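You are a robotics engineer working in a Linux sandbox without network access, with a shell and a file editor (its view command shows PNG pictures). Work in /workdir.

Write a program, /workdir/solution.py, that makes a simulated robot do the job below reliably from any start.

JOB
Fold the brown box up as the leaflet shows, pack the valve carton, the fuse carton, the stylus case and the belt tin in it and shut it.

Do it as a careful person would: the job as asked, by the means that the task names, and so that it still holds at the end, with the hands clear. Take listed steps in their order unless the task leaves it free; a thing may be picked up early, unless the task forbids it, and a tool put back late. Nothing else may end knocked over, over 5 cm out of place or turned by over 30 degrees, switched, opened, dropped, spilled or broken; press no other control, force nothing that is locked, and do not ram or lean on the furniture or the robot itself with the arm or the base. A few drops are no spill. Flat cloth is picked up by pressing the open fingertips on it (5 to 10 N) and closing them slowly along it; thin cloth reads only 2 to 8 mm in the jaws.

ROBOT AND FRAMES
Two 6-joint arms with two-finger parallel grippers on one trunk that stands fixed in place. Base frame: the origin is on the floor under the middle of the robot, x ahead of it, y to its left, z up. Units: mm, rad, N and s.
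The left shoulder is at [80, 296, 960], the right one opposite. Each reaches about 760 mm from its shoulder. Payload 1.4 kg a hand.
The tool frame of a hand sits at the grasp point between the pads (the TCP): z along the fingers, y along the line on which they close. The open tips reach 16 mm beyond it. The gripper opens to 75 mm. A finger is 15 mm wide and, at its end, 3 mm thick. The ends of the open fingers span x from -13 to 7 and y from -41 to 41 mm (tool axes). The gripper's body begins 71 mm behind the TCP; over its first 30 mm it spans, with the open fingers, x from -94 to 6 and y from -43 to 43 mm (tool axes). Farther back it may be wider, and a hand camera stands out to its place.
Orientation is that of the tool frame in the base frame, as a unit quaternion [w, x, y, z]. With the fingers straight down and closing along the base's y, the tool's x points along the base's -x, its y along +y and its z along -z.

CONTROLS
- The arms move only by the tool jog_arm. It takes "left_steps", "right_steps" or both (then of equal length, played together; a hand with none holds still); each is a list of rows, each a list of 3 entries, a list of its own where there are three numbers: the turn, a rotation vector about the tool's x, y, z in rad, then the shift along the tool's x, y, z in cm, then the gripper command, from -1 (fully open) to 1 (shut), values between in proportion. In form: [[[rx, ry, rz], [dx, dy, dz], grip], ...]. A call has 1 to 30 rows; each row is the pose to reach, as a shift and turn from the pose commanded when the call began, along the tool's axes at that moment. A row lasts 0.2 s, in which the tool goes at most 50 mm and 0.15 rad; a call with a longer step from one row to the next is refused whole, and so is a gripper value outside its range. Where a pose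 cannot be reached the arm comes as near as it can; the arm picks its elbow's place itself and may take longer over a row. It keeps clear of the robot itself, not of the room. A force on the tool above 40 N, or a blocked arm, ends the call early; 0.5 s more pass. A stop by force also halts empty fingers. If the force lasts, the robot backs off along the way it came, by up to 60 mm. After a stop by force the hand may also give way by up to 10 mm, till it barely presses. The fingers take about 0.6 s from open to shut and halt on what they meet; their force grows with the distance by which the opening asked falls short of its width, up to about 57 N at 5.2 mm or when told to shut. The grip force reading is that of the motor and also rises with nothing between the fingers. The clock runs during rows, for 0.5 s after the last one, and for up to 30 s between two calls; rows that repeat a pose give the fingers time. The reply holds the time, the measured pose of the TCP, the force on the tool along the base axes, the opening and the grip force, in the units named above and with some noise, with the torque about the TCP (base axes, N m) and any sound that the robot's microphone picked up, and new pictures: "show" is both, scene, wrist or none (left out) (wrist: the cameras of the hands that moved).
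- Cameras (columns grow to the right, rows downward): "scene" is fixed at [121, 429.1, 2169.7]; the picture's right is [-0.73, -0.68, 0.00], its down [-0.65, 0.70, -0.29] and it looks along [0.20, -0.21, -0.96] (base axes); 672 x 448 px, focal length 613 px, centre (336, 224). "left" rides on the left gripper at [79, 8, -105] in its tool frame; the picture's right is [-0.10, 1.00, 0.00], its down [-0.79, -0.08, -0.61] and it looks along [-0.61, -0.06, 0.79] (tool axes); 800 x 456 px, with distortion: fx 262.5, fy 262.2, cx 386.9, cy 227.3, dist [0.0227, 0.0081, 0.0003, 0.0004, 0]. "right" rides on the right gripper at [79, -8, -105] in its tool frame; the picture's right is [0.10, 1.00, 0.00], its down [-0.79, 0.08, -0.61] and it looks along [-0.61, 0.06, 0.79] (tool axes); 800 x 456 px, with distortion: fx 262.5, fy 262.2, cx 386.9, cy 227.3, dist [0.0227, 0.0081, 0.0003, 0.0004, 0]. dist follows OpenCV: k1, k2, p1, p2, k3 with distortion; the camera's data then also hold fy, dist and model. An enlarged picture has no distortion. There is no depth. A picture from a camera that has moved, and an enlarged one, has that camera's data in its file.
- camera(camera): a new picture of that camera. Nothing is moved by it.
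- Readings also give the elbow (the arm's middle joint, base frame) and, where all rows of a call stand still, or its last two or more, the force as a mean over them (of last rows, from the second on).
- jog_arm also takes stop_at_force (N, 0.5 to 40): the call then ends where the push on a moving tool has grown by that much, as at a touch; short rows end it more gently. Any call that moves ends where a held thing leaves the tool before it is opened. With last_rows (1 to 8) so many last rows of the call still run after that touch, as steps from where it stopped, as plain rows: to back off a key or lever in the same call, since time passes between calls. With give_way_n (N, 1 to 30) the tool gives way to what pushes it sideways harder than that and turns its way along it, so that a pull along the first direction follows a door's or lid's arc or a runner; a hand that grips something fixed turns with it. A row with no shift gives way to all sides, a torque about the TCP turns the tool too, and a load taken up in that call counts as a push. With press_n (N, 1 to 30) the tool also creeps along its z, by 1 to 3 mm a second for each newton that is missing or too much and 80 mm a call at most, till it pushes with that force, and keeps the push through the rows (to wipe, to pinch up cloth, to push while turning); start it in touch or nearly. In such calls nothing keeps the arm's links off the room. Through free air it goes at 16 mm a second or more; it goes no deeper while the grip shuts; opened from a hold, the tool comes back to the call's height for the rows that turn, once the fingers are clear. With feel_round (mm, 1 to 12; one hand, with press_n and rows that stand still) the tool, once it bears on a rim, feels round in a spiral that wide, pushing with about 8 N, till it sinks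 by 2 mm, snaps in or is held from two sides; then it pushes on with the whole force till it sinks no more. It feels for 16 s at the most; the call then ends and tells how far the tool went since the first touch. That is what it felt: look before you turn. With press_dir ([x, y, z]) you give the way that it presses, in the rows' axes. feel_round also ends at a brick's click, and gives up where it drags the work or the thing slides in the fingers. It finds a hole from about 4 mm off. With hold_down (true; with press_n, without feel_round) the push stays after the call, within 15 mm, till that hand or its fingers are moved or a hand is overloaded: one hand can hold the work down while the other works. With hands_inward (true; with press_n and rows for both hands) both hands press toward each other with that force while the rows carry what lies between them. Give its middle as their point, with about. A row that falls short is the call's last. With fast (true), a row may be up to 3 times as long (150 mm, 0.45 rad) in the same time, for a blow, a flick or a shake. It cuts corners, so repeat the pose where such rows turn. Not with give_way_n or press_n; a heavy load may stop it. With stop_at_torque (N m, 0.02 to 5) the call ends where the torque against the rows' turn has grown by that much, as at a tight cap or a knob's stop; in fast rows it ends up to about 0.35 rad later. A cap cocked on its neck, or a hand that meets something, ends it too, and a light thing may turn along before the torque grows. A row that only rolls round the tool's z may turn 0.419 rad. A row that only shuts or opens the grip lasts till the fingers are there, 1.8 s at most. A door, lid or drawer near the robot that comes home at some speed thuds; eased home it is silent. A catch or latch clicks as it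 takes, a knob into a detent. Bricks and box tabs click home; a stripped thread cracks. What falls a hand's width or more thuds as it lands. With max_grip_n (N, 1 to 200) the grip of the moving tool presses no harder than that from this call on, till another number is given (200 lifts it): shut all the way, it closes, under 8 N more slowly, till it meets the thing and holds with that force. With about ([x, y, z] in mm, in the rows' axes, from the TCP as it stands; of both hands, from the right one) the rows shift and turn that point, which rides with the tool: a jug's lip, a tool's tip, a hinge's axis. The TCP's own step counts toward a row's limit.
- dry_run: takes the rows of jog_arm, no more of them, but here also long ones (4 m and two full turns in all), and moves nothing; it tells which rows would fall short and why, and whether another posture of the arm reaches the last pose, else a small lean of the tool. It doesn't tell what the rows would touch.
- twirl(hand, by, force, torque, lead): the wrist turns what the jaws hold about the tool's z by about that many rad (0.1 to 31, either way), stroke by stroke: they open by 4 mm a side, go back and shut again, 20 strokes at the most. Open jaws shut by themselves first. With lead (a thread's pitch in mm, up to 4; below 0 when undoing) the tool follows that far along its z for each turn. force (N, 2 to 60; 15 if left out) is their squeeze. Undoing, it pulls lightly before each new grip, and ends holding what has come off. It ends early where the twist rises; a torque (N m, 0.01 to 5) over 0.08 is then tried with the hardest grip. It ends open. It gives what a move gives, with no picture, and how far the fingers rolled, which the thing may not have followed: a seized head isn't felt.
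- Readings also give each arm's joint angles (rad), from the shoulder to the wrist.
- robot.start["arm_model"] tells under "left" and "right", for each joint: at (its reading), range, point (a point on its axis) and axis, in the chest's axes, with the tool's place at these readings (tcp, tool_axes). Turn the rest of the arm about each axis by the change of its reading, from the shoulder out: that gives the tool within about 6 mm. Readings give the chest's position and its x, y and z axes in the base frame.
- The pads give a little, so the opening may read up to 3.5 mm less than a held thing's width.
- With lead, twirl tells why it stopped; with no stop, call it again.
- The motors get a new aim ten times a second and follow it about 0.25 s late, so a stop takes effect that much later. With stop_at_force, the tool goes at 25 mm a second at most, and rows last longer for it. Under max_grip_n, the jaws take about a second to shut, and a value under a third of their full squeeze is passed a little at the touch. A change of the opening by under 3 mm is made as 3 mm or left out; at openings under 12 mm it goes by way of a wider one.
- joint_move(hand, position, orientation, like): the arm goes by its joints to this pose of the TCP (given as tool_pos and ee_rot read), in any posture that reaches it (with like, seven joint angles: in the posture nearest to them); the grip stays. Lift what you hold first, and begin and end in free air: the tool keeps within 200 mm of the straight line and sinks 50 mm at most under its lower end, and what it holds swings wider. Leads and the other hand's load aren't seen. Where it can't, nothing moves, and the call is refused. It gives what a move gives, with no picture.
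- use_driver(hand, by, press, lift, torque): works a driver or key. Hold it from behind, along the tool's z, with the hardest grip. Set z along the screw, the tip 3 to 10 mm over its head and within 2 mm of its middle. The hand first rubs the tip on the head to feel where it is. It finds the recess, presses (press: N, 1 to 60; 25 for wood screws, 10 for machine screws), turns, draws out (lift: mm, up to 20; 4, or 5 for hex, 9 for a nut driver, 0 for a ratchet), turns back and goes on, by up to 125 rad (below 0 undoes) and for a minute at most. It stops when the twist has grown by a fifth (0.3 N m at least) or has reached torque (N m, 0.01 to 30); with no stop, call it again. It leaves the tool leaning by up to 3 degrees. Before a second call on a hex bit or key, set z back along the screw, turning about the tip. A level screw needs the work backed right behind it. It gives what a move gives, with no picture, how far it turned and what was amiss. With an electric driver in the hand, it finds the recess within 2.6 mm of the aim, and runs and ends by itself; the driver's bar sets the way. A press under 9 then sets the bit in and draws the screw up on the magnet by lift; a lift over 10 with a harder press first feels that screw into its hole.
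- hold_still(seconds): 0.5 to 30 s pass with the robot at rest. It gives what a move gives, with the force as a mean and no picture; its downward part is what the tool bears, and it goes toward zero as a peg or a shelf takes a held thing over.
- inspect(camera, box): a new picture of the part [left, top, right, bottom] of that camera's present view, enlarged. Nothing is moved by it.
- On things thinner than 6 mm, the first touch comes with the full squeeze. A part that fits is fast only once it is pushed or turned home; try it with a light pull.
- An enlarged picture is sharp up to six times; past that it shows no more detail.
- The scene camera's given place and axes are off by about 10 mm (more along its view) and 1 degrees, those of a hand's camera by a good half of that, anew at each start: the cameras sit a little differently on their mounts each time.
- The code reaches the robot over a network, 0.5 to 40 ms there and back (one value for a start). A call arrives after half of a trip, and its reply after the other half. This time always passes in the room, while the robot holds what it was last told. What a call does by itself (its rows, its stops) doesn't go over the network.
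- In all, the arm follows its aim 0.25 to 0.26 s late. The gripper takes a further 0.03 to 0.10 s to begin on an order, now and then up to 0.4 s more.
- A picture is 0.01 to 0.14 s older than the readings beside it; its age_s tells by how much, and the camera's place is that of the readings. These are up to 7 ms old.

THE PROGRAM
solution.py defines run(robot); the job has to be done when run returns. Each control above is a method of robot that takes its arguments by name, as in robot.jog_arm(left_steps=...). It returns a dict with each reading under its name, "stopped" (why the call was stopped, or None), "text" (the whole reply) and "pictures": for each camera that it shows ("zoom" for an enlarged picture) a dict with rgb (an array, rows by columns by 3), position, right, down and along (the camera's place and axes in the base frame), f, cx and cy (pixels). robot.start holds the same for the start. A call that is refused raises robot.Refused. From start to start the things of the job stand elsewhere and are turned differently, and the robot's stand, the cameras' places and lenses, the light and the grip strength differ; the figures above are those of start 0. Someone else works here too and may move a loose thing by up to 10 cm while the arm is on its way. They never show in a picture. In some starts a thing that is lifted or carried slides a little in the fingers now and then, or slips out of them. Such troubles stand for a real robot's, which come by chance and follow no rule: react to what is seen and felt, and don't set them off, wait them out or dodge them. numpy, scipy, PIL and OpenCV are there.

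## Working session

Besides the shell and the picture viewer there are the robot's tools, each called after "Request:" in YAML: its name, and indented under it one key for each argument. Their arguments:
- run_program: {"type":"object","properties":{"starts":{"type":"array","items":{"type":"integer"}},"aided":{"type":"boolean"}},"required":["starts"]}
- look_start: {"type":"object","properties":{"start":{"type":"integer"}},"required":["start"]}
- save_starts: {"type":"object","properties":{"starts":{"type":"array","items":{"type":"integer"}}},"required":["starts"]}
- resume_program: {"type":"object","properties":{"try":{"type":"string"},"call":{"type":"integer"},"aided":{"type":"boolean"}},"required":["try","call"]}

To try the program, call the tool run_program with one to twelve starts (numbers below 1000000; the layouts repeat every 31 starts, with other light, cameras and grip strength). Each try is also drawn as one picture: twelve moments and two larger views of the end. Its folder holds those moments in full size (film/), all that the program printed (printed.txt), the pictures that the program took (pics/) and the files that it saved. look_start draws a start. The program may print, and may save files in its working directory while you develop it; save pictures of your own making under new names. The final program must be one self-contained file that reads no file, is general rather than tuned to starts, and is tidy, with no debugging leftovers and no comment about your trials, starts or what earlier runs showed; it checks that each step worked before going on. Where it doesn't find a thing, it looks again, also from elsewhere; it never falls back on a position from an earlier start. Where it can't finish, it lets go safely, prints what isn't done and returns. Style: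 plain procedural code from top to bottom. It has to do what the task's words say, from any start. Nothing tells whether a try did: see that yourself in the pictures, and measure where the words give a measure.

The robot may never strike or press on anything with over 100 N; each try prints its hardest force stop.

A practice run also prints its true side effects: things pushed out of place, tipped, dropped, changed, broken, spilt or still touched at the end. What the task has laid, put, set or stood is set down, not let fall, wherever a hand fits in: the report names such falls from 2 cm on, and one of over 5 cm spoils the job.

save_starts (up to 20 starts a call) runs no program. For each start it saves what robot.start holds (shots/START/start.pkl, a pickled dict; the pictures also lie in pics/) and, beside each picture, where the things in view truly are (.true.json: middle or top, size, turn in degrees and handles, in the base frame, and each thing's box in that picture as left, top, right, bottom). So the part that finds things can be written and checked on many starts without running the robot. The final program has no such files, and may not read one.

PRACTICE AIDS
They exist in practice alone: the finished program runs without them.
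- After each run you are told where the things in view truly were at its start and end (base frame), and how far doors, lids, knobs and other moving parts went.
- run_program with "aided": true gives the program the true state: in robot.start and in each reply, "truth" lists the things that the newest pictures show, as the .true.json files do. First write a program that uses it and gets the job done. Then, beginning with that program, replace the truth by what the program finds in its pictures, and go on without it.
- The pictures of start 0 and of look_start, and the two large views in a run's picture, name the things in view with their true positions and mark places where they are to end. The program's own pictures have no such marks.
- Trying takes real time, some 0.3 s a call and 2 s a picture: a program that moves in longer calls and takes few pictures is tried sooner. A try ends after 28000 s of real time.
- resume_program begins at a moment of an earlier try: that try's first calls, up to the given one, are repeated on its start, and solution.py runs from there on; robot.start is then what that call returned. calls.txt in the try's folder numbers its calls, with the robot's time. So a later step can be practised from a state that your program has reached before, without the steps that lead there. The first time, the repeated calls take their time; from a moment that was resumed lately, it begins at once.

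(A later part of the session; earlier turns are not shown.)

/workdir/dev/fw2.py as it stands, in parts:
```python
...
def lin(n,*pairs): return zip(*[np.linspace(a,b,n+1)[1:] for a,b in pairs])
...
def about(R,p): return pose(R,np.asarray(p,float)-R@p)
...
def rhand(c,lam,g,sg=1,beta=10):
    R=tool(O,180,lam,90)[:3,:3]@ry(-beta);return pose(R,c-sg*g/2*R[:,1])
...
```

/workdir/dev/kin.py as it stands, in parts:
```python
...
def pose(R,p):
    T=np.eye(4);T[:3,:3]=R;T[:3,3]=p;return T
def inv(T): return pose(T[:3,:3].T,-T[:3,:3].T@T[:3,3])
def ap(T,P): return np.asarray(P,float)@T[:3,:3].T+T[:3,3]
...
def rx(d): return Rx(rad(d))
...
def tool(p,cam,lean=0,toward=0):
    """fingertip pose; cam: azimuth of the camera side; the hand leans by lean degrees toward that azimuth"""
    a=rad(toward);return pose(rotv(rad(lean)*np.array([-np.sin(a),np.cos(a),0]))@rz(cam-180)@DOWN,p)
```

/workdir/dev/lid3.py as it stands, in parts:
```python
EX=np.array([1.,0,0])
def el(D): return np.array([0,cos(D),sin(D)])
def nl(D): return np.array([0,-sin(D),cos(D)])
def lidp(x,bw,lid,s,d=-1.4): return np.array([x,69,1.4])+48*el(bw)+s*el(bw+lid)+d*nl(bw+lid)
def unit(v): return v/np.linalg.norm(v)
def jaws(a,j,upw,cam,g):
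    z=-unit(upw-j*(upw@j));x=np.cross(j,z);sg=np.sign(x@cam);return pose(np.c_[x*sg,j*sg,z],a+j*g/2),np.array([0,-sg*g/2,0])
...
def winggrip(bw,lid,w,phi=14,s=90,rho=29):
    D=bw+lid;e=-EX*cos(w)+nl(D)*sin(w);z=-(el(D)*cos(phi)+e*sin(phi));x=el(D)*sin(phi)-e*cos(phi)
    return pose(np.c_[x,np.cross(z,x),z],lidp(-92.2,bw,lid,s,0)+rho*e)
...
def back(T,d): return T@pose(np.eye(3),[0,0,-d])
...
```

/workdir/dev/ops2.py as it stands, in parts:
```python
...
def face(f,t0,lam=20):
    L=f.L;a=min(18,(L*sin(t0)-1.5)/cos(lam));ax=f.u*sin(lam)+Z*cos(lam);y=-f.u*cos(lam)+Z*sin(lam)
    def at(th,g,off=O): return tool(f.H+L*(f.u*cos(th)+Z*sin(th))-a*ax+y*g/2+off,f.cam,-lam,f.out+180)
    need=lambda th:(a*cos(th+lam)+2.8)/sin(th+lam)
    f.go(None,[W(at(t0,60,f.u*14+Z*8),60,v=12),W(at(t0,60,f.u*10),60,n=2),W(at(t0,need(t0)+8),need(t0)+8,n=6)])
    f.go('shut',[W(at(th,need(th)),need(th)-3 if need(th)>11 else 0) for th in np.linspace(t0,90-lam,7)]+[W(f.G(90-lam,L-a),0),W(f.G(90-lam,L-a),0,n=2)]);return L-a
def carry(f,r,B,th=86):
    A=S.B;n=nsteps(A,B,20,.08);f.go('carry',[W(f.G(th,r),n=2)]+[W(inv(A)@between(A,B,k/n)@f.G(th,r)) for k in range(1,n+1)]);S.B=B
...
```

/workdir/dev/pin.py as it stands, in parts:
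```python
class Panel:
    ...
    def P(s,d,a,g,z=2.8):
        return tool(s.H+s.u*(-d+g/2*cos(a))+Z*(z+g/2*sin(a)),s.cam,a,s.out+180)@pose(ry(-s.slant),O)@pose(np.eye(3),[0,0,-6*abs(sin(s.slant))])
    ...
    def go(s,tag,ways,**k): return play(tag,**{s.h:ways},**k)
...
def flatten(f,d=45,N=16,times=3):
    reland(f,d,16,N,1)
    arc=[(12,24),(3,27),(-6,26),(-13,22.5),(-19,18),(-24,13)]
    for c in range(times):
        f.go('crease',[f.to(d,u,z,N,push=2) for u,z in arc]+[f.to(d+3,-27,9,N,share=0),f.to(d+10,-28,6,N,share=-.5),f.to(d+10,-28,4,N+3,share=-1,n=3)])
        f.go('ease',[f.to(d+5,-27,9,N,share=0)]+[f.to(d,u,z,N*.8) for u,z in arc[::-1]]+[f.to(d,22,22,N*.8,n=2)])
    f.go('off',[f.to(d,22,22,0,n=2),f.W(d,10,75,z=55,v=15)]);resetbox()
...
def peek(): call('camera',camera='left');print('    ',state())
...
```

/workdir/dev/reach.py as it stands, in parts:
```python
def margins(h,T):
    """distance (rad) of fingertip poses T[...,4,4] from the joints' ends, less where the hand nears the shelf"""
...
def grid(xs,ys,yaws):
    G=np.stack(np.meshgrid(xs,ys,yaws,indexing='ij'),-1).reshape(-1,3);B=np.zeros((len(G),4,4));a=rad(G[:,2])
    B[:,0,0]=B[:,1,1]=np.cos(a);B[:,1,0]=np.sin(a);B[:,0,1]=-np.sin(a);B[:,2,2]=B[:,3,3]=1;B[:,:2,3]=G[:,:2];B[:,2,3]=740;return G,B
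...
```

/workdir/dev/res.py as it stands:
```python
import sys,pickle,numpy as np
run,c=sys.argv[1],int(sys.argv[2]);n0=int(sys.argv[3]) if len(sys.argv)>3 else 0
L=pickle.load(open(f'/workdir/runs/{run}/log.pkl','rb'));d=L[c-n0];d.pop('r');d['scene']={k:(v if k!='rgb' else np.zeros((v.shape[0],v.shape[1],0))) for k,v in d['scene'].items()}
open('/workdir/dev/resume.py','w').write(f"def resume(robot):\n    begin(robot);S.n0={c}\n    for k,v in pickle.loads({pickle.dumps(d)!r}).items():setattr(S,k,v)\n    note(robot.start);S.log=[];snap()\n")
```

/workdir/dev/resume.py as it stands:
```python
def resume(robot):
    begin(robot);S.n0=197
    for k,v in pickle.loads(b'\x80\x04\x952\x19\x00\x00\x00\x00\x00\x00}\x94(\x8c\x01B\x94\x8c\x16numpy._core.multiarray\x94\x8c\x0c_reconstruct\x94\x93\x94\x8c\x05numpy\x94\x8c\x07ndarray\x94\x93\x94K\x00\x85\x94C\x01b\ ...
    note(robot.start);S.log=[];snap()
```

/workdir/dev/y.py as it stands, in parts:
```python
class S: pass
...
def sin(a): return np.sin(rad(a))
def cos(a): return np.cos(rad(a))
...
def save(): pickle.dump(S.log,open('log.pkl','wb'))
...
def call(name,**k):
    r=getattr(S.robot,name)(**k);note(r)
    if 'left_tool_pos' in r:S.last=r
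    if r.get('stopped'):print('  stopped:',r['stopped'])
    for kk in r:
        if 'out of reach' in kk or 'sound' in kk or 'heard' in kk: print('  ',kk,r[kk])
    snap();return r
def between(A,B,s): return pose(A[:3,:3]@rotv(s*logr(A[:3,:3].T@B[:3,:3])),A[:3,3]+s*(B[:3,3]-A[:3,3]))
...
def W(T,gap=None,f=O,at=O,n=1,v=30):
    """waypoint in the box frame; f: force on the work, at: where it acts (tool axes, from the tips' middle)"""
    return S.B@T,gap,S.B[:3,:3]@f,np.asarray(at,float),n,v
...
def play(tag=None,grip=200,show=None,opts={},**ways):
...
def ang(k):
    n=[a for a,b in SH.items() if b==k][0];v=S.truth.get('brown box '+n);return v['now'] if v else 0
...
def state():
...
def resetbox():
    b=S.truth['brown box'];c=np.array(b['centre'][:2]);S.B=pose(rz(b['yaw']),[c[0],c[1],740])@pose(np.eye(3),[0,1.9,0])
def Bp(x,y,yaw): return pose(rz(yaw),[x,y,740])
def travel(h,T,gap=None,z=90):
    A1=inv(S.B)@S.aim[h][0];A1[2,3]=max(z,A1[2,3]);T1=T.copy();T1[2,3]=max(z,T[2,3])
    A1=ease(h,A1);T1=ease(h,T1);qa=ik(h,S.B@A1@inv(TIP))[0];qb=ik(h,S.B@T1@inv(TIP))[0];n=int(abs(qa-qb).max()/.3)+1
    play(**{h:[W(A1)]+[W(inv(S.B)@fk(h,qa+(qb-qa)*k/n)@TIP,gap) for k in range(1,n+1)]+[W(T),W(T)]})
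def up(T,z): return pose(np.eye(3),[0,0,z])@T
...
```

```bash
cd /workdir && cat dev/reach.py dev/mock.py mk.sh
```

```text
def margins(h,T):
    """distance (rad) of fingertip poses T[...,4,4] from the joints' ends, less where the hand nears the shelf"""
    s=SIDE[h];R=T[...,:3,:3];p=T[...,:3,3];W=p-R@(HAND+[0,0,16])-[60,300*s,960.4];az=np.arctan2(W[...,1],W[...,0]);c,n=np.cos(az),np.sin(az)
    zx,zy,zz=c*R[...,0,2]+n*R[...,1,2],c*R[...,1,2]-n*R[...,0,2],R[...,2,2];xx,xy,xz=c*R[...,0,0]+n*R[...,1,0],c*R[...,1,0]-n*R[...,0,0],R[...,2,0]
    pitch=np.arctan2(zx,zz)%(2*np.pi);tilt=-np.arcsin(np.clip(zy,-1,1));cp,sp=np.cos(pitch),np.sin(pitch)
    r=np.hypot(W[...,0],W[...,1])-20-LINK*sp;u=W[...,2]-LINK*cp;k=(r*r+u*u-UP**2-FORE**2)/(2*UP*FORE);e=np.arccos(np.clip(k,-1,1))
    q1=np.arctan2(r,u)-np.arctan2(FORE*np.sin(e),UP+FORE*np.cos(e));roll=np.arctan2(np.cos(tilt)*xy+np.sin(tilt)*(sp*xx+cp*xz),cp*xx-sp*xz)
    q=np.stack([-s*az,q1,e+BEND,pitch-q1-e-BEND,np.pi/2-s*tilt,-s*roll],-1)
    P=np.array([(95,0,-120),(5,68,-90),(5,-68,-90),(-105,45,-100),(-105,-45,-100)])@np.swapaxes(R,-1,-2)+p[...,None,:]
    return np.minimum(np.minimum(np.minimum(q-LO,HI-q).min(-1),(1-k)*2-.06),np.maximum(P[...,0]-185,P[...,2]-900).min(-1)/200)
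def grid(xs,ys,yaws):
    G=np.stack(np.meshgrid(xs,ys,yaws,indexing='ij'),-1).reshape(-1,3);B=np.zeros((len(G),4,4));a=rad(G[:,2])
    B[:,0,0]=B[:,1,1]=np.cos(a);B[:,1,0]=np.sin(a);B[:,0,1]=-np.sin(a);B[:,2,2]=B[:,3,3]=1;B[:,:2,3]=G[:,:2];B[:,2,3]=740;return G,B
def keyT(H,out,s,z,lean,cam,beta):
    return pose(tool(np.zeros(3),cam,lean,out+180)[:3,:3]@ry(-beta),np.r_[H,0]+s*azv(out)+[0,0,z])
def flapkeys(H,out,L,cam,beta,lam=20,top=140):
    return [keyT(H,out,*a,cam,beta) for a in ((15,0,-3),(5,15,28),(L,5,-lam),(L*.3,L*.7,-lam))],[keyT(H,out,*a,cam,beta) for a in ((8,35,-12),(-25,20,top-90),(15,70,-12))]
"""kinematic stand-in for the robot: catches Python and reach errors only"""
import sys,pickle,json,runpy,io,contextlib,os,numpy as np
sys.path.insert(0,'/workdir/dev');from kin import *
class Robot:
    class Refused(Exception):pass
    def __init__(s,n):
        s.start=pickle.load(open(f'/workdir/shots/{n}/start.pkl','rb'));s.start['truth']=json.load(open(f'/workdir/shots/{n}/pics/000_scene.true.json'))['things'];s.r=dict(s.start);s.n=0;s.rows=0
        s.T={h:fk(h,np.array(s.r[h+'_joint angles'])[J]) for h in HANDS}
    def jog_arm(s,**k):
        s.n+=1;s.r=dict(s.r,stopped=None)
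        for h in HANDS:
            if h+'_steps' in k:
                assert len(k[h+'_steps'])<=30;r,d,g=k[h+'_steps'][-1];s.T[h]=T=s.T[h]@pose(rotv(r),np.array(d)*10);q=ik(h,T)[0];n=len(k[h+'_steps'])
                s.r[h+'_joint angles']=list(np.insert(q,2,0));s.r[h+'_tool_pos']=T[:3,3];s.r[h+'_ee_rot']=np.roll(Rot.from_matrix(T[:3,:3]).as_quat(),1);s.r[h+'_finger_gap']=(1-g)*37.5
        s.rows+=n;return s.r
    def inspect(s,**k):return s.r
    camera=hold_still=dry_run=inspect
g=runpy.run_path('/workdir/solution.py');R=Robot(int(sys.argv[1]) if len(sys.argv)>1 else 2);os.chdir('/tmp')
g['run'].__globals__['resetbox']=lambda:None
if 'resume' in g:
    g['resume'](R);R.T={h:g['S'].cmd[h] for h in HANDS};R.start['truth']=list(g['S'].truth.values());R.r['truth']=R.start['truth']
with contextlib.redirect_stdout(io.StringIO()): g['run'](R)
print('mock ok',R.n,'calls',R.rows,'rows')
#!/bin/bash
cd /workdir; cat "$@" > solution.py; python3 -m py_compile solution.py
python3 dev/mock.py 2>&1 | tail -4 | cut -c1-250
```

```bash
cd /workdir && cat > /tmp/r1.py <<'E'
for f in 'kin y ops2 fw2 lid3 reach'.split(): exec(open(f'/workdir/dev/{f}.py').read())
G,B=grid(np.arange(300,500,20),np.arange(-60,301,20),np.arange(-60,61,10))
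def M(h,Ts): return np.min([margins(h,B@T) for T in Ts],0)
def best(h,alts): return np.max([M(h,Ts) for Ts in alts],0)
def show(m,name):
    print(name,'n',(m>.03).sum())
    for yaw in np.unique(G[:,2]):
        k=(G[:,2]==yaw)&(m>.03)
        if k.any():i=np.where(G[:,2]==yaw,m,-9).argmax();print('  yaw',yaw,'n',k.sum(),'x',G[k,0].min(),G[k,0].max(),'y',G[k,1].min(),G[k,1].max(),'best',G[i,:2],round(m[i],2))
for w0,w1 in ((42,46),(60,55),(70,65)):
    L=M('left',[winggrip(32,16,w0),back(winggrip(32,16,w0),45),winggrip(90,28,w1),winggrip(90,28,93),winggrip(90,50,93)]);show(L,f'left w{w0}')
def push2(x,lid,e,out,cam):
    u=el(e)*cos(out)+EX*sin(out);T,_=jaws(lidp(x,90,lid,78,26),nl(e),u,cam,0);return T
def push3(x,lid,e,out,cam):
    u=el(e)*cos(out)+EX*sin(out);T,_=jaws(lidp(x,90,lid,78,26),unit(EX-u*(u@EX)),u,cam*nl(e),0);return T
Rr=best('right',[[f(x,l,e,9,c) for x,l in ((130,30),(90,30),(90,50))] for e in (100,115,130,145) for f,c in ((push2,-EX),(push3,1),(push3,-1))]);show(Rr,'right push')
L=M('left',[winggrip(32,16,60),back(winggrip(32,16,60),45),winggrip(90,28,55),winggrip(90,28,93),winggrip(90,50,93)])
show(np.minimum(L,Rr),'both')
E
python3 /tmp/r1.py
```

```text
left w42 n 0
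left w60 n 0
left w70 n 0
right push n 1115
  yaw -60 n 190 x 300 480 y -60 300 best [480 -60] 1.07
  yaw -50 n 190 x 300 480 y -60 300 best [480 140] 1.22
  yaw -40 n 187 x 300 480 y -60 300 best [440 160] 1.12
  yaw -30 n 172 x 300 480 y -60 300 best [400  40] 1.01
  yaw -20 n 146 x 300 480 y -60 300 best [360   0] 0.92
  yaw -10 n 107 x 300 460 y -60 280 best [340  40] 0.8
  yaw 0 n 69 x 300 420 y -60 220 best [300  20] 0.73
  yaw 10 n 37 x 300 360 y -60 140 best [300  60] 0.6
  yaw 20 n 15 x 300 340 y -60 80 best [300  20] 0.39
  yaw 30 n 2 x 300 300 y -60 -40 best [300 -60] 0.12
both n 0
```

```bash
cd /workdir && cat > /tmp/r2.py <<'E'
exec(open('/tmp/r1.py').read().split('for w0,w1')[0])
for nm,T in (('start42',winggrip(32,16,42)),('start70',winggrip(32,16,70)),('hand',winggrip(90,28,55)),('sq',winggrip(90,28,93)),('end',winggrip(90,50,93))):
    show(M('left',[T]),nm)
E
python3 /tmp/r2.py
```

```text
start42 n 153
  yaw -10 n 15 x 320 440 y -60 -20 best [360 -60] 0.17
  yaw 0 n 31 x 380 480 y -60 40 best [480 -60] 0.29
  yaw 10 n 36 x 420 480 y -60 100 best [440 -60] 0.17
  yaw 20 n 36 x 440 480 y -60 160 best [480 -60] 0.17
  yaw 30 n 16 x 480 480 y -60 240 best [480 -60] 0.12
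  yaw 40 n 19 x 480 480 y -60 300 best [480 -60] 0.03
start70 n 1223
  yaw -30 n 6 x 300 360 y -60 -40 best [300 -60] 0.16
  yaw -20 n 40 x 300 480 y -60 20 best [360 -60] 0.34
  yaw -10 n 70 x 300 480 y -60 60 best [460 -60] 0.48
  yaw 0 n 99 x 300 480 y -60 140 best [480 -60] 0.54
  yaw 10 n 125 x 300 480 y -60 200 best [480 -60] 0.44
  yaw 20 n 150 x 300 480 y -60 260 best [480 -60] 0.3
  yaw 30 n 173 x 300 480 y -60 300 best [480 -60] 0.2
  yaw 40 n 182 x 300 480 y -60 300 best [480 -60] 0.13
  yaw 50 n 188 x 300 480 y -60 300 best [480 -60] 0.1
  yaw 60 n 190 x 300 480 y -60 300 best [480 -60] 0.08
hand n 357
  yaw -50 n 4 x 420 440 y -60 -20 best [420 -60] 0.11
  yaw -40 n 29 x 420 480 y -60 100 best [460 -60] 0.23
  yaw -30 n 36 x 440 480 y -60 180 best [480 -40] 0.29
  yaw -20 n 43 x 440 480 y -40 260 best [480  40] 0.29
  yaw -10 n 43 x 440 480 y 20 300 best [480 120] 0.32
  yaw 0 n 46 x 420 480 y 80 300 best [480 200] 0.38
  yaw 10 n 45 x 400 480 y 120 300 best [480 300] 0.47
  yaw 20 n 39 x 380 480 y 160 300 best [440 300] 0.32
  yaw 30 n 34 x 340 480 y 200 300 best [380 300] 0.24
  yaw 40 n 25 x 300 420 y 200 300 best [340 300] 0.19
  yaw 50 n 10 x 300 360 y 240 300 best [300 300] 0.16
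  yaw 60 n 3 x 300 320 y 280 300 best [300 300] 0.09
sq n 676
  yaw -60 n 54 x 400 480 y -60 160 best [480 -60] 0.46
  yaw -50 n 74 x 400 480 y -60 240 best [480 -20] 0.5
  yaw -40 n 91 x 400 480 y -60 300 best [480  60] 0.51
  yaw -30 n 95 x 380 480 y 0 300 best [480 140] 0.55
  yaw -20 n 80 x 380 480 y 40 300 best [480 240] 0.62
  yaw -10 n 75 x 360 480 y 80 300 best [480 300] 0.63
  yaw 0 n 67 x 340 480 y 120 300 best [440 300] 0.45
  yaw 10 n 64 x 300 480 y 140 300 best [400 300] 0.33
  yaw 20 n 40 x 300 460 y 180 300 best [360 300] 0.23
  yaw 30 n 21 x 300 400 y 200 300 best [340 300] 0.18
  yaw 40 n 10 x 300 360 y 240 300 best [300 300] 0.16
  yaw 50 n 4 x 300 320 y 260 300 best [300 300] 0.1
  yaw 60 n 1 x 300 300 y 300 300 best [300 300] 0.05
end n 381
  yaw -60 n 57 x 400 480 y -60 200 best [480 -60] 0.42
  yaw -50 n 77 x 400 480 y -60 260 best [480   0] 0.45
  yaw -40 n 74 x 400 480 y 20 300 best [480 100] 0.48
  yaw -30 n 60 x 400 480 y 80 300 best [480 180] 0.5
  yaw -20 n 52 x 380 480 y 140 300 best [480 260] 0.5
  yaw -10 n 34 x 380 480 y 200 300 best [460 300] 0.42
  yaw 0 n 19 x 360 480 y 240 300 best [400 300] 0.23
  yaw 10 n 7 x 340 400 y 260 300 best [360 300] 0.12
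  yaw 20 n 1 x 320 320 y 300 300 best [320 300] 0.06
```

```bash
cd /workdir && cat runs/055_start2/printed.txt | cut -c1-220; sed -n '/^EX=/,/^def resume/p' runs/055_start2/solution.py | cut -c1-260 | head -40 | grep -v '^def resume\|^STATE\|^import'
```

```text
#201 hold R d[  2.6   0.7 -16.6] F[-1  2 12] g0.0/38  LS89 RS89 LF90 LB83 FW89 WT85 IW94 LID16 LW42 FL55 box393,125,742,y-44,t0
#202 raise L d[-1.5 -9.  -3.2] F[2 7 1] g75.1/0  BW62 LID27
      
#205 raise L d[-5.4 -4.5 -5.8] F[2 4 0] g75.1/0  BW90 LID38 RW43 box393,125,743,y-44,t2
      
#208 lid L d[-2.5  0.1 -3.7] F[0 2 1] g75.1/0  LID40
      
#211 let go L d[-3.1  0.8 -4.2] F[1 0 2] g75.1/0 R d[ 2.5 -1.8 -1.7] F[ 1  5 -1] g0.0/39  box389,122,741,y-44,t0
      
#214 hand over R d[ 0.  -3.7 -2.5] F[-3 -7  1] g0.0/39  LB90 RB90
      
#217 squeeze L d[18.5  6.  12.4] F[-1  0  0] g75.1/0 R d[-41.9  -1.9   6.6] F[1 6 0] g0.0/39  RF90 RB88 BW65 LID24 box287,76,742,y-42,t0
      
#220 down L d[28.9  2.8 23.3] F[0 1 2] g75.1/0 R d[-42.9  -9.5  -1.7] F[-1  2  0] g0.0/39  BW76 LID29 box281,77,741,y-42,t0
      
#223 loose L d[-11.9  -1.3  -9.4] F[ 5  0 -2] g75.1/0 R d[-0.4 -0.9 -0.2] F[ -5 -12   0] g0.0/39  LB88 BW75 LID27 box254,72,742,y-34,t1
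      
EX=np.array([1.,0,0])
def el(D): return np.array([0,cos(D),sin(D)])
def nl(D): return np.array([0,-sin(D),cos(D)])
def lidp(x,bw,lid,s,d=-1.4): return np.array([x,69,1.4])+48*el(bw)+s*el(bw+lid)+d*nl(bw+lid)
def unit(v): return v/np.linalg.norm(v)
def jaws(a,j,upw,cam,g):
    """fingertip A at a, the other finger along j, wrist toward upw, camera side toward cam"""
    z=-unit(upw-j*(upw@j));x=np.cross(j,z);sg=np.sign(x@cam);return pose(np.c_[x*sg,j*sg,z],a+j*g/2),np.array([0,-sg*g/2,0])
def vee(x,bw,lid,F=O,rho=32,g=75,fl=55):
    D=bw+lid;c=lidp(x,bw,lid,129,0)+12*el(D+fl)-1.4*nl(D+fl)+[0,6*max(0,sin(D+fl)),0];ax=np.clip(D-35,88,105)
    T,at=jaws(c,-cos(rho)*EX-sin(rho)*el(ax),el(ax),nl(ax),g);return T,g,F,at
def pusher(x,bw,lid,out=8,s=82,d=24):
    u=el(102)*cos(out)+EX*sin(out);T,_=jaws(lidp(x,bw,lid,s,d),nl(102),u,-EX,0);return T@pose(np.eye(3),[-6,0,0])
def peek():
    call('camera',camera='left');s=state();call('camera',camera='right');print('    ',s,state())
def V(x,bw,lid,F,side=0,**k):
    T,g,F,at=vee(x,bw,lid,F);return W(T,g,F+side*EX,at*(1-2*side/(side+3)),**k)
def raiselid(b0=31,l0=16,x=-70):
    T0=vee(x,b0,l0)[0];T0[1,3]+=18;travel('left',T0,75,z=200)
    T=rhand(np.array([-5,-61.5,51]),-25,0,beta=5);travel('right',up(T,25),0);play(right=[W(up(T,10),0,n=2),W(T,n=4),W(T,f=-4*Z,n=3)]);play('hold',right=[W(T,f=np.array([0,2,-20.]),n=6)])
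    R=[V(x,a,b,F*nl(a+b+32)) for a,b,F in list(lin(12,(b0,90),(l0,30),(2.4,3)))]
    for k in (0,6):play('raise',left=R[k:k+6]);peek()
    play('lid',left=[V(x,90,b,3*nl(165)) for b in (33,35,35)]);peek()
    P=pusher(140,90,37);A=T@pose(np.eye(3),[0,0,-15]);A2=A.copy();A2[0,3]=140
    play('let go',left=[V(x,90,35,3*nl(175),n=3)],right=[W(T,n=5),W(A)]);peek()
    play('hand over',right=[W(A2),W(P),W(P)]);peek()
    play('squeeze',left=[V(xx,90,35,2.3*nl(175),F) for xx,F in list(lin(3,(x,x+14),(0,1)))+list(lin(6,(x+14,-27),(1,7)))+[(-27,7)]],
         right=[W(pusher(xx,90,37),0,-F*EX,[6,0,0]) for xx,F in list(lin(3,(140,117),(0,0)))+list(lin(6,(117,91),(1,7)))+[(91,7)]]);peek()
    play('down',left=[V(-27,90,b,2*nl(170),7) for b in (42,48,54,60,60)],right=[W(pusher(91,90,b),0,-7*EX+nl(150),[6,0,0]) for b in (42,48,54,60,60)]);peek()
    play('loose',left=[V(-27,90,60,3*nl(175),0,n=3),V(-37,90,60,3*nl(175),n=3)],right=[W(pusher(96,90,60),n=3),W(up(pusher(135,90,60),10),n=3)]);peek()
```

```bash
cd /workdir && cat dev/pin.py; cat runs/043_start2/printed.txt | cut -c1-200; sed -n '/^def run/,$p' runs/043_start2/solution.py
```

```text
class Panel:
    def __init__(s,key,H,out,L,cam,slant=0,h='left'):
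        s.key=key;s.H=np.r_[H,0];s.out=out;s.u=azv(out);s.L=L;s.cam=cam;s.h=h;s.slant=slant;s.y=np.sign(tool(O,cam)[:3,1]@s.u)
    def P(s,d,a,g,z=2.8):
        return tool(s.H+s.u*(-d+g/2*cos(a))+Z*(z+g/2*sin(a)),s.cam,a,s.out+180)@pose(ry(-s.slant),O)@pose(np.eye(3),[0,0,-6*abs(sin(s.slant))])
    def W(s,d,a,g,N=0,push=0,z=2.8,ask=None,share=1,**k): return W(s.P(d,a,g,z),g if ask is None else ask,-N*Z-push*s.u,[0,-s.y*g/2*share,0],**k)
    def to(s,d,u,z,N,**k): return s.W(d,deg(np.arctan2(z-2.8,u+d)),min(75,np.hypot(u+d,z-2.8)),N,**k)
    def go(s,tag,ways,**k): return play(tag,**{s.h:ways},**k)
def reland(f,d,a,N,share=.4):
    f.go(None,[f.W(d,a,75,z=7,n=2),f.W(d,a,75,z=6,n=2),f.W(d,a,75,3,z=2,n=2,share=share),f.W(d,a,75,N,n=3,share=share)])
def ratchet2(f,d,t0,tilt,N=19,F=12,push=3):
    _,g=stuck(f,d,t0,-2.5,-2.5);reland(f,d,-2.5,N)
    f.go('close',[f.W(d,-2.5,g,N,push,ask=0,share=.5),f.W(d,-2.5,g,N,push,ask=0,share=.5,n=4)],grip=F)
    f.go('tilt',[f.W(d,a,stuck(f,d,t0,-2.5,a)[1],N,push,ask=0) for a in np.linspace(-2.5,tilt,7)[1:]],grip=F)
    f.go('back',[f.W(d,tilt-5,75,10,n=2),f.W(d,-2.5,75,5,n=4,share=.5)])
def over2(f,t0,N=19):
    d=75-6-f.L*cos(t0);reland(f,d,0,N,.7)
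    f.go('over',[f.W(d,a,stuck(f,d,t0,0,a)[1]-4,N,3,n=2 if a==0 else 1) for a in (0,5,10,15,20,25,30)]+[f.W(d,a,g,N,3) for a,g in lin(6,(30,34),(stuck(f,d,t0,0,30)[1]-4,24))]+[f.W(d,34,24,N,3,n=2)])
    f.go('open',[f.W(d,30,50,12,n=3),f.W(d,18,75,8,n=3)])
def flatten(f,d=45,N=16,times=3):
    reland(f,d,16,N,1)
    arc=[(12,24),(3,27),(-6,26),(-13,22.5),(-19,18),(-24,13)]
    for c in range(times):
        f.go('crease',[f.to(d,u,z,N,push=2) for u,z in arc]+[f.to(d+3,-27,9,N,share=0),f.to(d+10,-28,6,N,share=-.5),f.to(d+10,-28,4,N+3,share=-1,n=3)])
        f.go('ease',[f.to(d+5,-27,9,N,share=0)]+[f.to(d,u,z,N*.8) for u,z in arc[::-1]]+[f.to(d,22,22,N*.8,n=2)])
    f.go('off',[f.to(d,22,22,0,n=2),f.W(d,10,75,z=55,v=15)]);resetbox()
def crease(f,tilts=(18,32)):
    d=min(27,75-f.L-7);travel(f.h,f.P(d,-2.5,75,25),75)
    for a in tilts:ratchet2(f,d,max(0,ang(f.key)),a)
    over2(f,max(20,ang(f.key)));flatten(f)
def stroke(f,t0=0,tilt=34,N=19):
    d=min(24,75-8-f.L*cos(t0));g=d+f.L*cos(t0);reland(f,d,-2.5,N)
    f.go('close',[f.W(d,-2.5,g-4,N,2,share=.5),f.W(d,-2.5,g-4,N,3,share=.5,n=2)])
    ways=[]
    for s in np.arange(1,9)/8:
        a=-2.5+s*(tilt+2.5);dd=d-3-s*(d-9);ways.append(f.W(dd,a,stuck(f,dd,t0,-2.5,a)[1],N,3))
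    f.go('stroke',ways);peek()
    f.go('back',[f.W(dd,tilt-5,75,8,n=3),f.W(d,0,75,0,z=7,n=4)]);peek()
def peek(): call('camera',camera='left');print('    ',state())
def G(s,th,r): return tool(s.H+[0,0,1.4]+r*(Z*sin(th)+s.u*cos(th)),s.cam,th-90,s.out+180)
Panel.G=G
def crease(f,lam=20,top=122):
    travel(f.h,f.P(24,-2.5,75,25),75);stroke(f);resetbox()
    if ang(f.key)<17:stroke(f,ang(f.key));resetbox()
    r=face(f,max(8,ang(f.key)),lam)
    f.go('fold',[W(f.G(t,r)) for t in np.r_[np.arange(84,top,6.5),top,top]])
    f.go(None,[W(f.G(t,r)) for t in np.r_[np.arange(top,74,-6.5),74]]+[W(f.G(74,r),30),W(f.G(74,r),n=2),W(f.G(74,r+35),v=12),W(f.P(45,16,75,45),75)]);peek();resetbox()
    flatten(f);peek()
#204 grip L d[-2.  -0.5 -1.4] F[ 1 -1  1] g8.9/50  LS91 RS89 LB78 RF90 RB77 FW90 WT84 IW97 box376,153,742,y-20,t0
#205 carry L d[-1.3  0.2 -0.5] F[ 1 -1 -1] g8.9/50  box349,163,742,y-11,t0
#206 let L d[-0.5 -0.2  1.1] F[ 1  0 -1] g30.0/0 
#209 crease L d[-20.    1.   -0.2] F[ 0  1 17] g27.0/0  LW165 RW77 FL77
#210 ease L d[-11.    1.6   1. ] F[ 4  1 10] g69.6/0  LW88
#211 crease L d[-26.7   1.8   0.1] F[ 2  3 17] g27.4/0  LW147
#212 ease L d[-16.3   2.3   1.7] F[ 2  2 14] g69.2/0  LW88
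#213 crease L d[-29.4   3.    0.7] F[ 0  1 19] g27.4/1  LW134 box347,164,742,y-11,t0
#214 ease L d[-19.5   2.7   1.9] F[ 1  1 11] g69.2/0  LW88
#215 off L d[-2.9 -0.4 -0.4] F[ 1  0 -2] g72.5/0 
     
#219 crease L d[ 7.4 -1.1 -3.4] F[-1  0 16] g27.0/0  RW165
#220 ease L d[ 0.7 -0.3 -1.8] F[-5 -2 12] g69.6/0  RW88
#221 crease L d[10.8 -2.2 -3.1] F[-3 -2 16] g27.8/2  RW158 box349,163,742,y-11,t0
#222 ease L d[ 3.7 -0.6 -1.1] F[-2 -1 11] g69.2/0  RW90
#223 crease L d[14.1 -0.2 -2.7] F[-1 -1 15] g27.4/1  RW152
#224 ease L d[ 5.9 -0.1 -1.1] F[-2 -1 11] g69.2/0  RW90
#225 off L d[0.1 0.5 0.7] F[ 3  2 -1] g72.5/0 
     
#229 crease L d[-1.9 11.4 -2.6] F[ 0  3 15] g26.3/0  FL170
#230 ease L d[-2.6  4.1 -0.7] F[-2  0  8] g68.8/0  FL90
#231 crease L d[-2.4 14.  -2.6] F[-1  2 16] g26.3/0  FL168 box349,165,742,y-11,t0
#232 ease L d[-2.1  5.5 -0.4] F[-1  1 10] g69.6/0  FL93
#233 crease L d[-1.8 15.6 -2.2] F[-2  1 15] g26.3/0  FL166
#234 ease L d[-2.1  7.3 -0.4] F[-1  1 11] g68.8/0  FL94
#235 off L d[ 2.  -0.   1.2] F[ 0  0 -1] g75.1/0 
     
def run(robot):
    resume(robot);resetbox()
    try:
        T=rhand(np.array([-20,-65.5,28]),0,0,beta=10);travel('left',up(T,42),40,z=70);play('grip',left=[W(T,v=12),W(T),W(T,0),W(T,n=3)])
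        A=S.B;B=Bp(345,160,-10);play('carry',left=[W(inv(A)@between(A,B,k/6)@T) for k in range(1,7)]);S.B=B
        play('let',left=[W(T,n=2),W(T,30,n=3),W(up(T,45),v=15)]);resetbox()
        for f in (Panel('LW',[-92.2,172],180,41,270),Panel('RW',[92.2,172],0,41,270),Panel('FL',[0,246],90,39.6,180)):
            travel('left',f.P(45,16,75,45),75);flatten(f);peek()
    finally: save()
```

```bash
cd /workdir
cat > dev/e23.py <<'E'
def refold(f,top=122):
    travel('left',tool(f.H+f.u*10+Z*65,f.cam,-10,f.out+180),60,z=70);r=face(f,ang(f.key),10)
    f.go('fold',[W(f.G(t,r)) for t in np.r_[np.arange(84,top,6.5),top,top]])
    f.go(None,[W(f.G(t,r)) for t in np.r_[np.arange(top,74,-6.5),74]]+[W(f.G(74,r),30),W(f.G(74,r),n=2),W(f.G(74,r+35),v=12),W(f.P(45,16,75,45),75)]);peek();resetbox()
    flatten(f,times=1);peek()
def backwall(B2,top=84):
    T=rhand(np.array([0,-65.5,26]),0,0,beta=20);travel('left',up(T,42),40,z=90);play('grip',left=[W(T,v=12),W(T),W(T,0),W(T,n=3)])
    A=S.B;B=Bp(385,150,3);play('carry',left=[W(inv(A)@between(A,B,k/6)@T) for k in range(1,7)]);S.B=B
    def way(a,N):
        U=about(rx(-a),[0,69,1.4])@T;return W(U,0,-N*Z,ap(inv(U),[0,112,0]))
    for c in range(2):
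        play('tip',left=[way(a,min(12,a)) for a in np.r_[4+20*c:top+1:4,top]])
        play('down',left=[way(a,max(0,(a-40)/4)) for a in np.arange(top,23-24*c,-6)])
    A=S.B;B=B2;play('carry',left=[W(inv(A)@between(A,B,k/14)@T) for k in range(1,15)]);S.B=B
    play('let',left=[W(T,n=2),W(T,30,n=3),W(up(T,45),v=15)],show='both');resetbox()
def run(robot):
    resume(robot);resetbox()
    try:
        refold(Panel('LW',[-92.2,190],180,41,270));refold(Panel('RW',[92.2,190],0,41,270))
        backwall(Bp(410,140,-35))
    finally: save()
E
python3 dev/res.py 048_start2 190 138; ./mk.sh dev/kin.py dev/y.py dev/ops2.py dev/fw2.py dev/pin.py dev/resume.py dev/e23.py
```

```text
  File "/workdir/solution.py", line 76, in command
    if e<-.03:raise RuntimeError(f'ik short {h} {e:.2f} {T[:3,3]} {deg(q)}')
              ^^^^^^^^^^^^^^^^^^^^^^^^^^^^^^^^^^^^^^^^^^^^^^^^^^^^^^^^^^^^^^
RuntimeError: ik short left -0.27 [543.5 296.4 805. ] [-3.  79.4 13.8 96.1 93.7 68.3]
```

```bash
cd /workdir && python3 - <<'E'
s=open('dev/e23.py').read()
s=s.replace("def refold(f,top=122):","def refold(f,B=None,top=122):").replace("r=face(f,ang(f.key),10)\n","r=face(f,ang(f.key),10)\n    if B is not None:carry(f,r,B,78)\n").replace("180,41,270));refold","180,41,270),Bp(330,155,-18));refold")
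open('dev/e23.py','w').write(s)
E
./mk.sh dev/kin.py dev/y.py dev/ops2.py dev/fw2.py dev/pin.py dev/resume.py dev/e23.py
```

```text
mock ok 28 calls 333 rows
```

Request:
resume_program:
  try: "048_start2"
  call: 190
  aided: true

```text
start 2: the program crashed; ended at 441 s after 16 calls; force stops 0; side effects: spares box right dust is still touched; picture: runs/058_start2/film.png
truly, at the start (base frame, mm): brown box middle [432.0, 160.0, 741.0], turned 8.0 degrees; valve carton middle [302.0, -117.0, 762.0], turned -84.0 degrees; brown box inside top [432.0, 162.0, 743.0], turned 8.0 degrees; fuse carton middle [371.0, -142.0, 762.0], turned -99.0 degrees; stylus case middle [442.0, -107.0, 760.0], turned -78.0 degrees; belt tin middle [516.0, -137.0, 759.0], turned -90.0 degrees; brown box left side middle [313.0, 143.0, 741.0], turned to 0.0 degrees (shut 90.0, open 0.0); brown box left front ear middle [327.0, 49.0, 741.0], turned to -0.0 degrees (shut 90.0, open 0.0); brown box left back ear middle [300.0, 235.0, 741.0], turned to 0.0 degrees (shut 90.0, open 0.0); brown box front wall middle [446.0, 68.0, 741.0], turned to -0.0 degrees (shut 90.0, open 0.0); brown box wall top middle [449.0, 40.0, 741.0], turned to -0.0 degrees (shut 90.0, open 0.0); brown box back wall middle [419.0, 252.0, 741.0], turned to -0.0 degrees (shut 90.0, open 0.0); brown box inner wall middle [453.0, 14.0, 741.0], turned to -0.0 degrees (shut 90.0, open 0.0); brown box left lid wing middle [298.0, 327.0, 741.0], turned to 0.0 degrees (shut 90.0, open 0.0); putty tin middle [520.0, -375.0, 757.0], turned -100.0 degrees; brown box lid middle [407.0, 339.0, 741.0], turned to -0.0 degrees (shut 90.0, open 0.0)
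truly, at the end (base frame, mm): brown box middle [349.0, 129.0, 742.0], turned -26.0 degrees; valve carton middle [302.0, -117.0, 762.0], turned -84.0 degrees; brown box inside top [350.0, 131.0, 743.0], turned -26.0 degrees; fuse carton middle [371.0, -142.0, 762.0], turned -99.0 degrees; stylus case middle [442.0, -107.0, 760.0], turned -78.0 degrees; belt tin middle [516.0, -137.0, 759.0], turned -90.0 degrees; brown box right lid wing middle [503.0, 260.0, 757.0], turned to 121.0 degrees (shut 90.0, open 0.0); brown box lid middle [427.0, 293.0, 742.0], turned to -0.4 degrees (shut 90.0, open 0.0); brown box lid flap middle [460.0, 361.0, 758.0], turned to 55.3 degrees (shut 90.0, open 0.0); brown box right back ear middle [444.0, 164.0, 766.0], turned to 76.8 degrees (shut 90.0, open 0.0); brown box back wall middle [389.0, 214.0, 742.0], turned to -0.0 degrees (shut 90.0, open 0.0); brown box left lid wing middle [338.0, 339.0, 757.0], turned to 61.0 degrees (shut 90.0, open 0.0); brown box left back ear middle [317.0, 224.0, 765.0], turned to 77.4 degrees (shut 90.0, open 0.0); brown box right side middle [436.0, 87.0, 766.0], turned to 88.9 degrees (shut 90.0, open 0.0); order board middle [416.0, -127.0, 745.0], turned -90.0 degrees; putty tin middle [520.0, -375.0, 757.0], turned -100.0 degrees
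truly, parts that move: brown box left side turns from 90 (shut) to 0 (open) degrees: 0 at the start, 0 to 91.3 on the way, 90.9 at the end; brown box left front ear turns from 90 (shut) to 0 (open) degrees: -0 at the start, -0 to -0 on the way, -0 at the end; brown box left back ear turns from 90 (shut) to 0 (open) degrees: 0 at the start, 0 to 78 on the way, 77.4 at the end; brown box front wall turns from 90 (shut) to 0 (open) degrees: -0 at the start, -0 to 90 on the way, 89.4 at the end; brown box wall top turns from 90 (shut) to 0 (open) degrees: -0 at the start, -0 to 83.6 on the way, 83.6 at the end; brown box back wall turns from 90 (shut) to 0 (open) degrees: -0 at the start, -0.3 to 0.4 on the way, -0 at the end; brown box inner wall turns from 90 (shut) to 0 (open) degrees: -0 at the start, -0 to 99.8 on the way, 95.5 at the end; brown box left lid wing turns from 90 (shut) to 0 (open) degrees: 0 at the start, 0 to 119.7 on the way, 61 at the end
#193 shut L d[1.3 0.9 0.2] F[ 1  1 -1] g2.2/50  LS91 LB77 RB77 LW78 RW43 FL55 box385,147,743,y-20,t1
#194 carry L d[3.1 1.4 0.5] F[2 1 0] g2.2/50  LW76 box337,152,743,y-19,t1
#195 fold L d[ 0.7 -0.7 -0.2] F[-2  0  1] g2.2/50  LW120 box340,153,743,y-19,t1
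      LW61 box334,152,742,y-19,t0
#199 crease L d[-30.5  -3.2   4. ] F[-2  3 20] g28.1/4  LW41 box343,135,742,y-25,t0
#200 ease L d[-11.8  -3.7   0.9] F[4 3 7] g69.2/0  LW61 box345,133,742,y-25,t0
#201 off L d[-2.4 -1.4 -0.4] F[4 2 0] g72.5/0 
     
#205 shut L d[-2.3  1.4  0.6] F[-6 -3  0] g2.2/19  RS89 RW79 box348,130,742,y-25,t0
#206 fold L d[1.  2.3 3.4] F[2 1 2] g2.2/20  RW121
Traceback (most recent call last):
  File "solution.py", line 320, in run
    refold(Panel('LW',[-92.2,190],180,41,270),Bp(330,155,-18));refold(Panel('RW',[92.2,190],0,41,270))
                                                               ~~~~~~^^^^^^^^^^^^^^^^^^^^^^^^^^^^^^^^^
  File "solution.py", line 305, in refold
    f.go(None,[W(f.G(t,r)) for t in np.r_[np.arange(top,74,-6.5),74]]+[W(f.G(74,r),30),W(f.G(74,r),n=2),W(f.G(74,r+35),v=12),W(f.P(45,16,75,45),75)]);peek();resetbox()
    ~~~~^^^^^^^^^^^^^^^^^^^^^^^^^^^^^^^^^^^^^^^^^^^^^^^^^^^^^^^^^^^^^^^^^^^^^^^^^^^^^^^^^^^^^^^^^^^^^^^^^^^^^^^^^^^^^^^^^^^^^^^^^^^^^^^^^^^^^^^^^^^^^
  File "solution.py", line 256, in go
    def go(s,tag,ways,**k): return play(tag,**{s.h:ways},**k)
                                   ~~~~^^^^^^^^^^^^^^^^^^^^^^
  File "solution.py", line 89, in play
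    rows={h:rowsof(h,w) for h,w in ways.items()};n=max(len(r) for r in rows.values())
            ~~~~~~^^^^^
  File "solution.py", line 84, in rowsof
    D=command(h,between(T0,T,s),f0+s*(f-f0),at0+s*(at-at0));m=nsteps(C,D,45,.14)
  File "solution.py", line 76, in command
    if e<-.03:raise RuntimeError(f'ik short {h} {e:.2f} {T[:3,3]} {deg(q)}')
              ^^^^^^^^^^^^^^^^^^^^^^^^^^^^^^^^^^^^^^^^^^^^^^^^^^^^^^^^^^^^^^
RuntimeError: ik short left -0.15 [515.4 265.3 763.5] [ 1.8 84.5 13.8 96.5 96.2 67.6]
```

```bash
cd /workdir && python3 - <<'E'
s=open('dev/e23.py').read()
s=s.replace("W(f.P(45,16,75,45),75)]);peek();resetbox()\n    flatten(f,times=1)","W(f.P(32,12,75,45),75)]);peek();resetbox()\n    f.go(None,[f.W(32,12,75,z=8,v=12),f.W(46,16,75,z=7,n=3)]);flatten(f,d=46,times=1)").replace("Bp(330,155,-18)","Bp(318,160,-18)").replace("top=122","top=128")
open('dev/e23.py','w').write(s)
E
./mk.sh dev/kin.py dev/y.py dev/ops2.py dev/fw2.py dev/pin.py dev/resume.py dev/e23.py
```

```text
mock ok 30 calls 353 rows
```

Request:
resume_program:
  try: "048_start2"
  call: 190
  aided: true

```text
start 2: the program ran to its end; ended at 491 s after 34 calls; force stops 0; side effects: none; picture: runs/059_start2/film.png
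truly, at the start (base frame, mm): brown box middle [432.0, 160.0, 741.0], turned 8.0 degrees; valve carton middle [302.0, -117.0, 762.0], turned -84.0 degrees; brown box inside top [432.0, 162.0, 743.0], turned 8.0 degrees; fuse carton middle [371.0, -142.0, 762.0], turned -99.0 degrees; stylus case middle [442.0, -107.0, 760.0], turned -78.0 degrees; belt tin middle [516.0, -137.0, 759.0], turned -90.0 degrees; brown box left side middle [313.0, 143.0, 741.0], turned to 0.0 degrees (shut 90.0, open 0.0); brown box left front ear middle [327.0, 49.0, 741.0], turned to -0.0 degrees (shut 90.0, open 0.0); brown box left back ear middle [300.0, 235.0, 741.0], turned to 0.0 degrees (shut 90.0, open 0.0); brown box front wall middle [446.0, 68.0, 741.0], turned to -0.0 degrees (shut 90.0, open 0.0); brown box wall top middle [449.0, 40.0, 741.0], turned to -0.0 degrees (shut 90.0, open 0.0); brown box back wall middle [419.0, 252.0, 741.0], turned to -0.0 degrees (shut 90.0, open 0.0); brown box inner wall middle [453.0, 14.0, 741.0], turned to -0.0 degrees (shut 90.0, open 0.0); brown box left lid wing middle [298.0, 327.0, 741.0], turned to 0.0 degrees (shut 90.0, open 0.0); putty tin middle [520.0, -375.0, 757.0], turned -100.0 degrees; brown box lid middle [407.0, 339.0, 741.0], turned to -0.0 degrees (shut 90.0, open 0.0)
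truly, at the end (base frame, mm): brown box middle [410.0, 140.0, 741.0], turned -35.0 degrees; valve carton middle [302.0, -117.0, 762.0], turned -84.0 degrees; brown box inside top [411.0, 142.0, 743.0], turned -35.0 degrees; fuse carton middle [371.0, -142.0, 762.0], turned -99.0 degrees; stylus case middle [442.0, -107.0, 760.0], turned -78.0 degrees; belt tin middle [516.0, -137.0, 759.0], turned -90.0 degrees; brown box wall top middle [372.0, 86.0, 790.0], turned to 81.2 degrees (shut 90.0, open 0.0); brown box inner wall middle [374.0, 89.0, 767.0], turned to 97.8 degrees (shut 90.0, open 0.0); brown box front wall middle [370.0, 83.0, 766.0], turned to 89.5 degrees (shut 90.0, open 0.0); brown box left side middle [330.0, 196.0, 766.0], turned to 88.9 degrees (shut 90.0, open 0.0); brown box right side middle [490.0, 85.0, 766.0], turned to 88.9 degrees (shut 90.0, open 0.0); brown box left back ear middle [392.0, 237.0, 766.0], turned to 83.7 degrees (shut 90.0, open 0.0); brown box right back ear middle [507.0, 157.0, 766.0], turned to 83.7 degrees (shut 90.0, open 0.0); brown box back wall middle [461.0, 214.0, 755.0], turned to 33.8 degrees (shut 90.0, open 0.0); order board middle [416.0, -127.0, 745.0], turned -90.0 degrees; brown box lid middle [495.0, 263.0, 818.0], turned to 17.0 degrees (shut 90.0, open 0.0)
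truly, parts that move: brown box left side turns from 90 (shut) to 0 (open) degrees: 0 at the start, 0 to 91 on the way, 88.9 at the end; brown box left front ear turns from 90 (shut) to 0 (open) degrees: -0 at the start, -0 to -0 on the way, -0 at the end; brown box left back ear turns from 90 (shut) to 0 (open) degrees: 0 at the start, 0 to 89.3 on the way, 83.7 at the end; brown box front wall turns from 90 (shut) to 0 (open) degrees: -0 at the start, -0 to 90.5 on the way, 89.5 at the end; brown box wall top turns from 90 (shut) to 0 (open) degrees: -0 at the start, -0 to 83.9 on the way, 81.2 at the end; brown box back wall turns from 90 (shut) to 0 (open) degrees: -0 at the start, -0.5 to 86 on the way, 33.8 at the end; brown box inner wall turns from 90 (shut) to 0 (open) degrees: -0 at the start, -0 to 97.8 on the way, 97.8 at the end; brown box left lid wing turns from 90 (shut) to 0 (open) degrees: 0 at the start, 0 to 125.4 on the way, 64.3 at the end
#193 shut L d[2.  0.9 0.3] F[ 2  1 -1] g2.2/50  LS91 LB77 RB77 LW77 RW43 FL55 box385,147,745,y-21,t2
#194 carry L d[3.4 1.1 0.9] F[2 1 0] g2.2/50  LW75 box325,157,744,y-18,t2
#195 fold L d[ 0.3 -0.2 -0.6] F[-5 -2  2] g2.2/50  LW125 box329,158,744,y-19,t1
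      LW64 box321,157,742,y-19,t0
#200 crease L d[-22.5  -0.6  -0.3] F[-1  3 17] g28.1/0  LW95 box326,153,742,y-21,t0
#201 ease L d[-13.7  -0.3   1.2] F[ 1  2 13] g70.7/0  LW64
#202 off L d[-2.2 -1.6 -0.2] F[ 5  2 -1] g74.0/0 
     
#206 shut L d[-3.3 -0.5  1.8] F[-2 -1 -1] g2.2/40  RS89 RW79 box328,151,742,y-21,t0
#207 fold L d[1.  1.2 1.8] F[1 1 2] g2.2/39  RW128 box331,150,742,y-22,t0
      RW66 box333,151,742,y-21,t0
#212 crease L d[ 8.9 -0.3 -3.3] F[-1 -2 16] g27.8/0  RW166
#213 ease L d[ 3.  -0.6 -1.9] F[-3 -1 11] g69.9/0  RW85
#214 off L d[-0.1  0.4  0.5] F[ 1  1 -1] g74.4/0 
     
#217 grip L d[-2.3  0.9 -3.2] F[-1  1  1] g8.9/50  FW90 WT84 box336,157,742,y-21,t0
#218 carry L d[-0.1 -1.1 -1.1] F[ 0 -1  0] g8.9/50  box388,149,744,y2,t0
#219 tip L d[-3.   0.6 -4.4] F[2 0 7] g8.9/50  LS89 LB89 RB89 WT81 BW86 LID18 box386,212,810,y5,t86
#220 down L d[-1.5 -1.1  0. ] F[-5  3  1] g8.9/50  LB84 RB84 BW33 box386,157,773,y3,t25
#221 tip L d[-5.  -0.5 -4.1] F[-5  0  9] g8.9/51  LB89 RB89 BW84 box384,212,810,y4,t84
#222 down L d[-2.2 -0.3 -0.9] F[-2  3 -1] g8.9/50  LB84 RB84 BW34 box388,152,745,y3,t2
#223 carry L d[-3.2  0.7 -1.2] F[ 1 -2  0] g8.9/50  box410,139,744,y-35,t2
#224 let L d[ 0.4 -1.1  0.1] F[-3  0 -3] g30.0/0  IW98 box410,140,741,y-35,t0
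```

```bash
cd /workdir && cat > dev/lid4.py <<'E'
EX=np.array([1.,0,0]);EY=np.array([0,1.,0])
def el(D): return np.array([0,cos(D),sin(D)])
def nl(D): return np.array([0,-sin(D),cos(D)])
def lidp(x,bw,lid,s,d=-1.4): return np.array([x,69,1.4])+48*el(bw)+s*el(bw+lid)+d*nl(bw+lid)
def flapp(x,lid,fl,rho): return lidp(x,90,lid,129,0)+rho*el(90+lid+fl)-1.4*nl(90+lid+fl)
def peek():
    call('camera',camera='left');s=state();call('camera',camera='right');print('    ',s,state())
def onA(a,ax,roll,g=75):
    """hand with the front edge of finger A at a; axis elevation ax; roll 0: finger B to the left, camera to the front"""
    u=el(ax);j=-EX*cos(roll)+nl(ax)*sin(roll);c=nl(ax)*cos(roll)+EX*sin(roll);R=np.c_[c,np.cross(-u,c),-u]
    T=pose(R,a+j*g/2-6*c);return T,ap(inv(T),a),ap(inv(T),a+j*g)
def raiser(x,bw,lid,F,roll=0,side=0,s=74,**k):
    D=bw+lid;ax=max(82,D-35)
    a=lidp(x,bw,lid,129)-44*el(ax) if D<ax else lidp(x,bw,lid,np.interp(D,[82,110],[85,s]))
    T,A,B=onA(a,ax,roll);f=F*nl(max(D,88)+10)
    return W(T,75,f+side*EX,(A*F+B*side*1.5)/(F+side*1.5),**k)
def wallhold(side=0,N=18,x=15,**k): return W(rhand(np.array([x,-58,50.5]),-56,0,beta=0),0,np.array([-side,4.*(N>5),-N]),**k)
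def closelid(b0=34,l0=17,w0=64):
    T0=inv(S.B)@raiser(-55,b0,l0,1)[0];T0[1,3]+=16;travel('left',T0,75,z=200)
    T=inv(S.B)@wallhold()[0];travel('right',up(T,25),0);play(right=[W(up(T,8),0,n=2),W(T,n=3),wallhold(N=4,n=2)]);play('hold',right=[wallhold(n=5)])
    play('raise',left=[raiser(-55,a,b,F) for a,b,F in lin(14,(b0,90),(l0,26),(1.8,2.8))]);peek()
    play('roll',left=[raiser(-55,90,26,2.8,r) for r in (5,10,15,15)]);peek()
    xa=lambda xb,r:xb+75*cos(r)
    P=list(lin(3,(-127,-108),(15,18),(0,1.5)))+list(lin(6,(-108,-90),(18,27),(1.5,7)))+[(-90,27,7)]
    play('wing',left=[raiser(xa(xb,r),90,26,2.4,r,F) for xb,r,F in P],right=[wallhold(.7*F) for _,_,F in P]);peek()
    play('down',left=[raiser(xa(-90,27),90,b,3.2,27,7) for b in (31,36,41,46,51,55,55)]);peek()
    play('loose',left=[raiser(xa(-92,27),90,56,4.5,27,0,n=4),raiser(-32,90,56,4.5,12,n=3)],right=[wallhold(0,n=4)]);peek()
def run(robot):
    resume(robot);resetbox()
    try: closelid()
    finally: save()
E
python3 dev/res.py 059_start2 224 190; ./mk.sh dev/kin.py dev/y.py dev/ops2.py dev/fw2.py dev/resume.py dev/lid4.py
```

```text
mock ok 9 calls 96 rows
```

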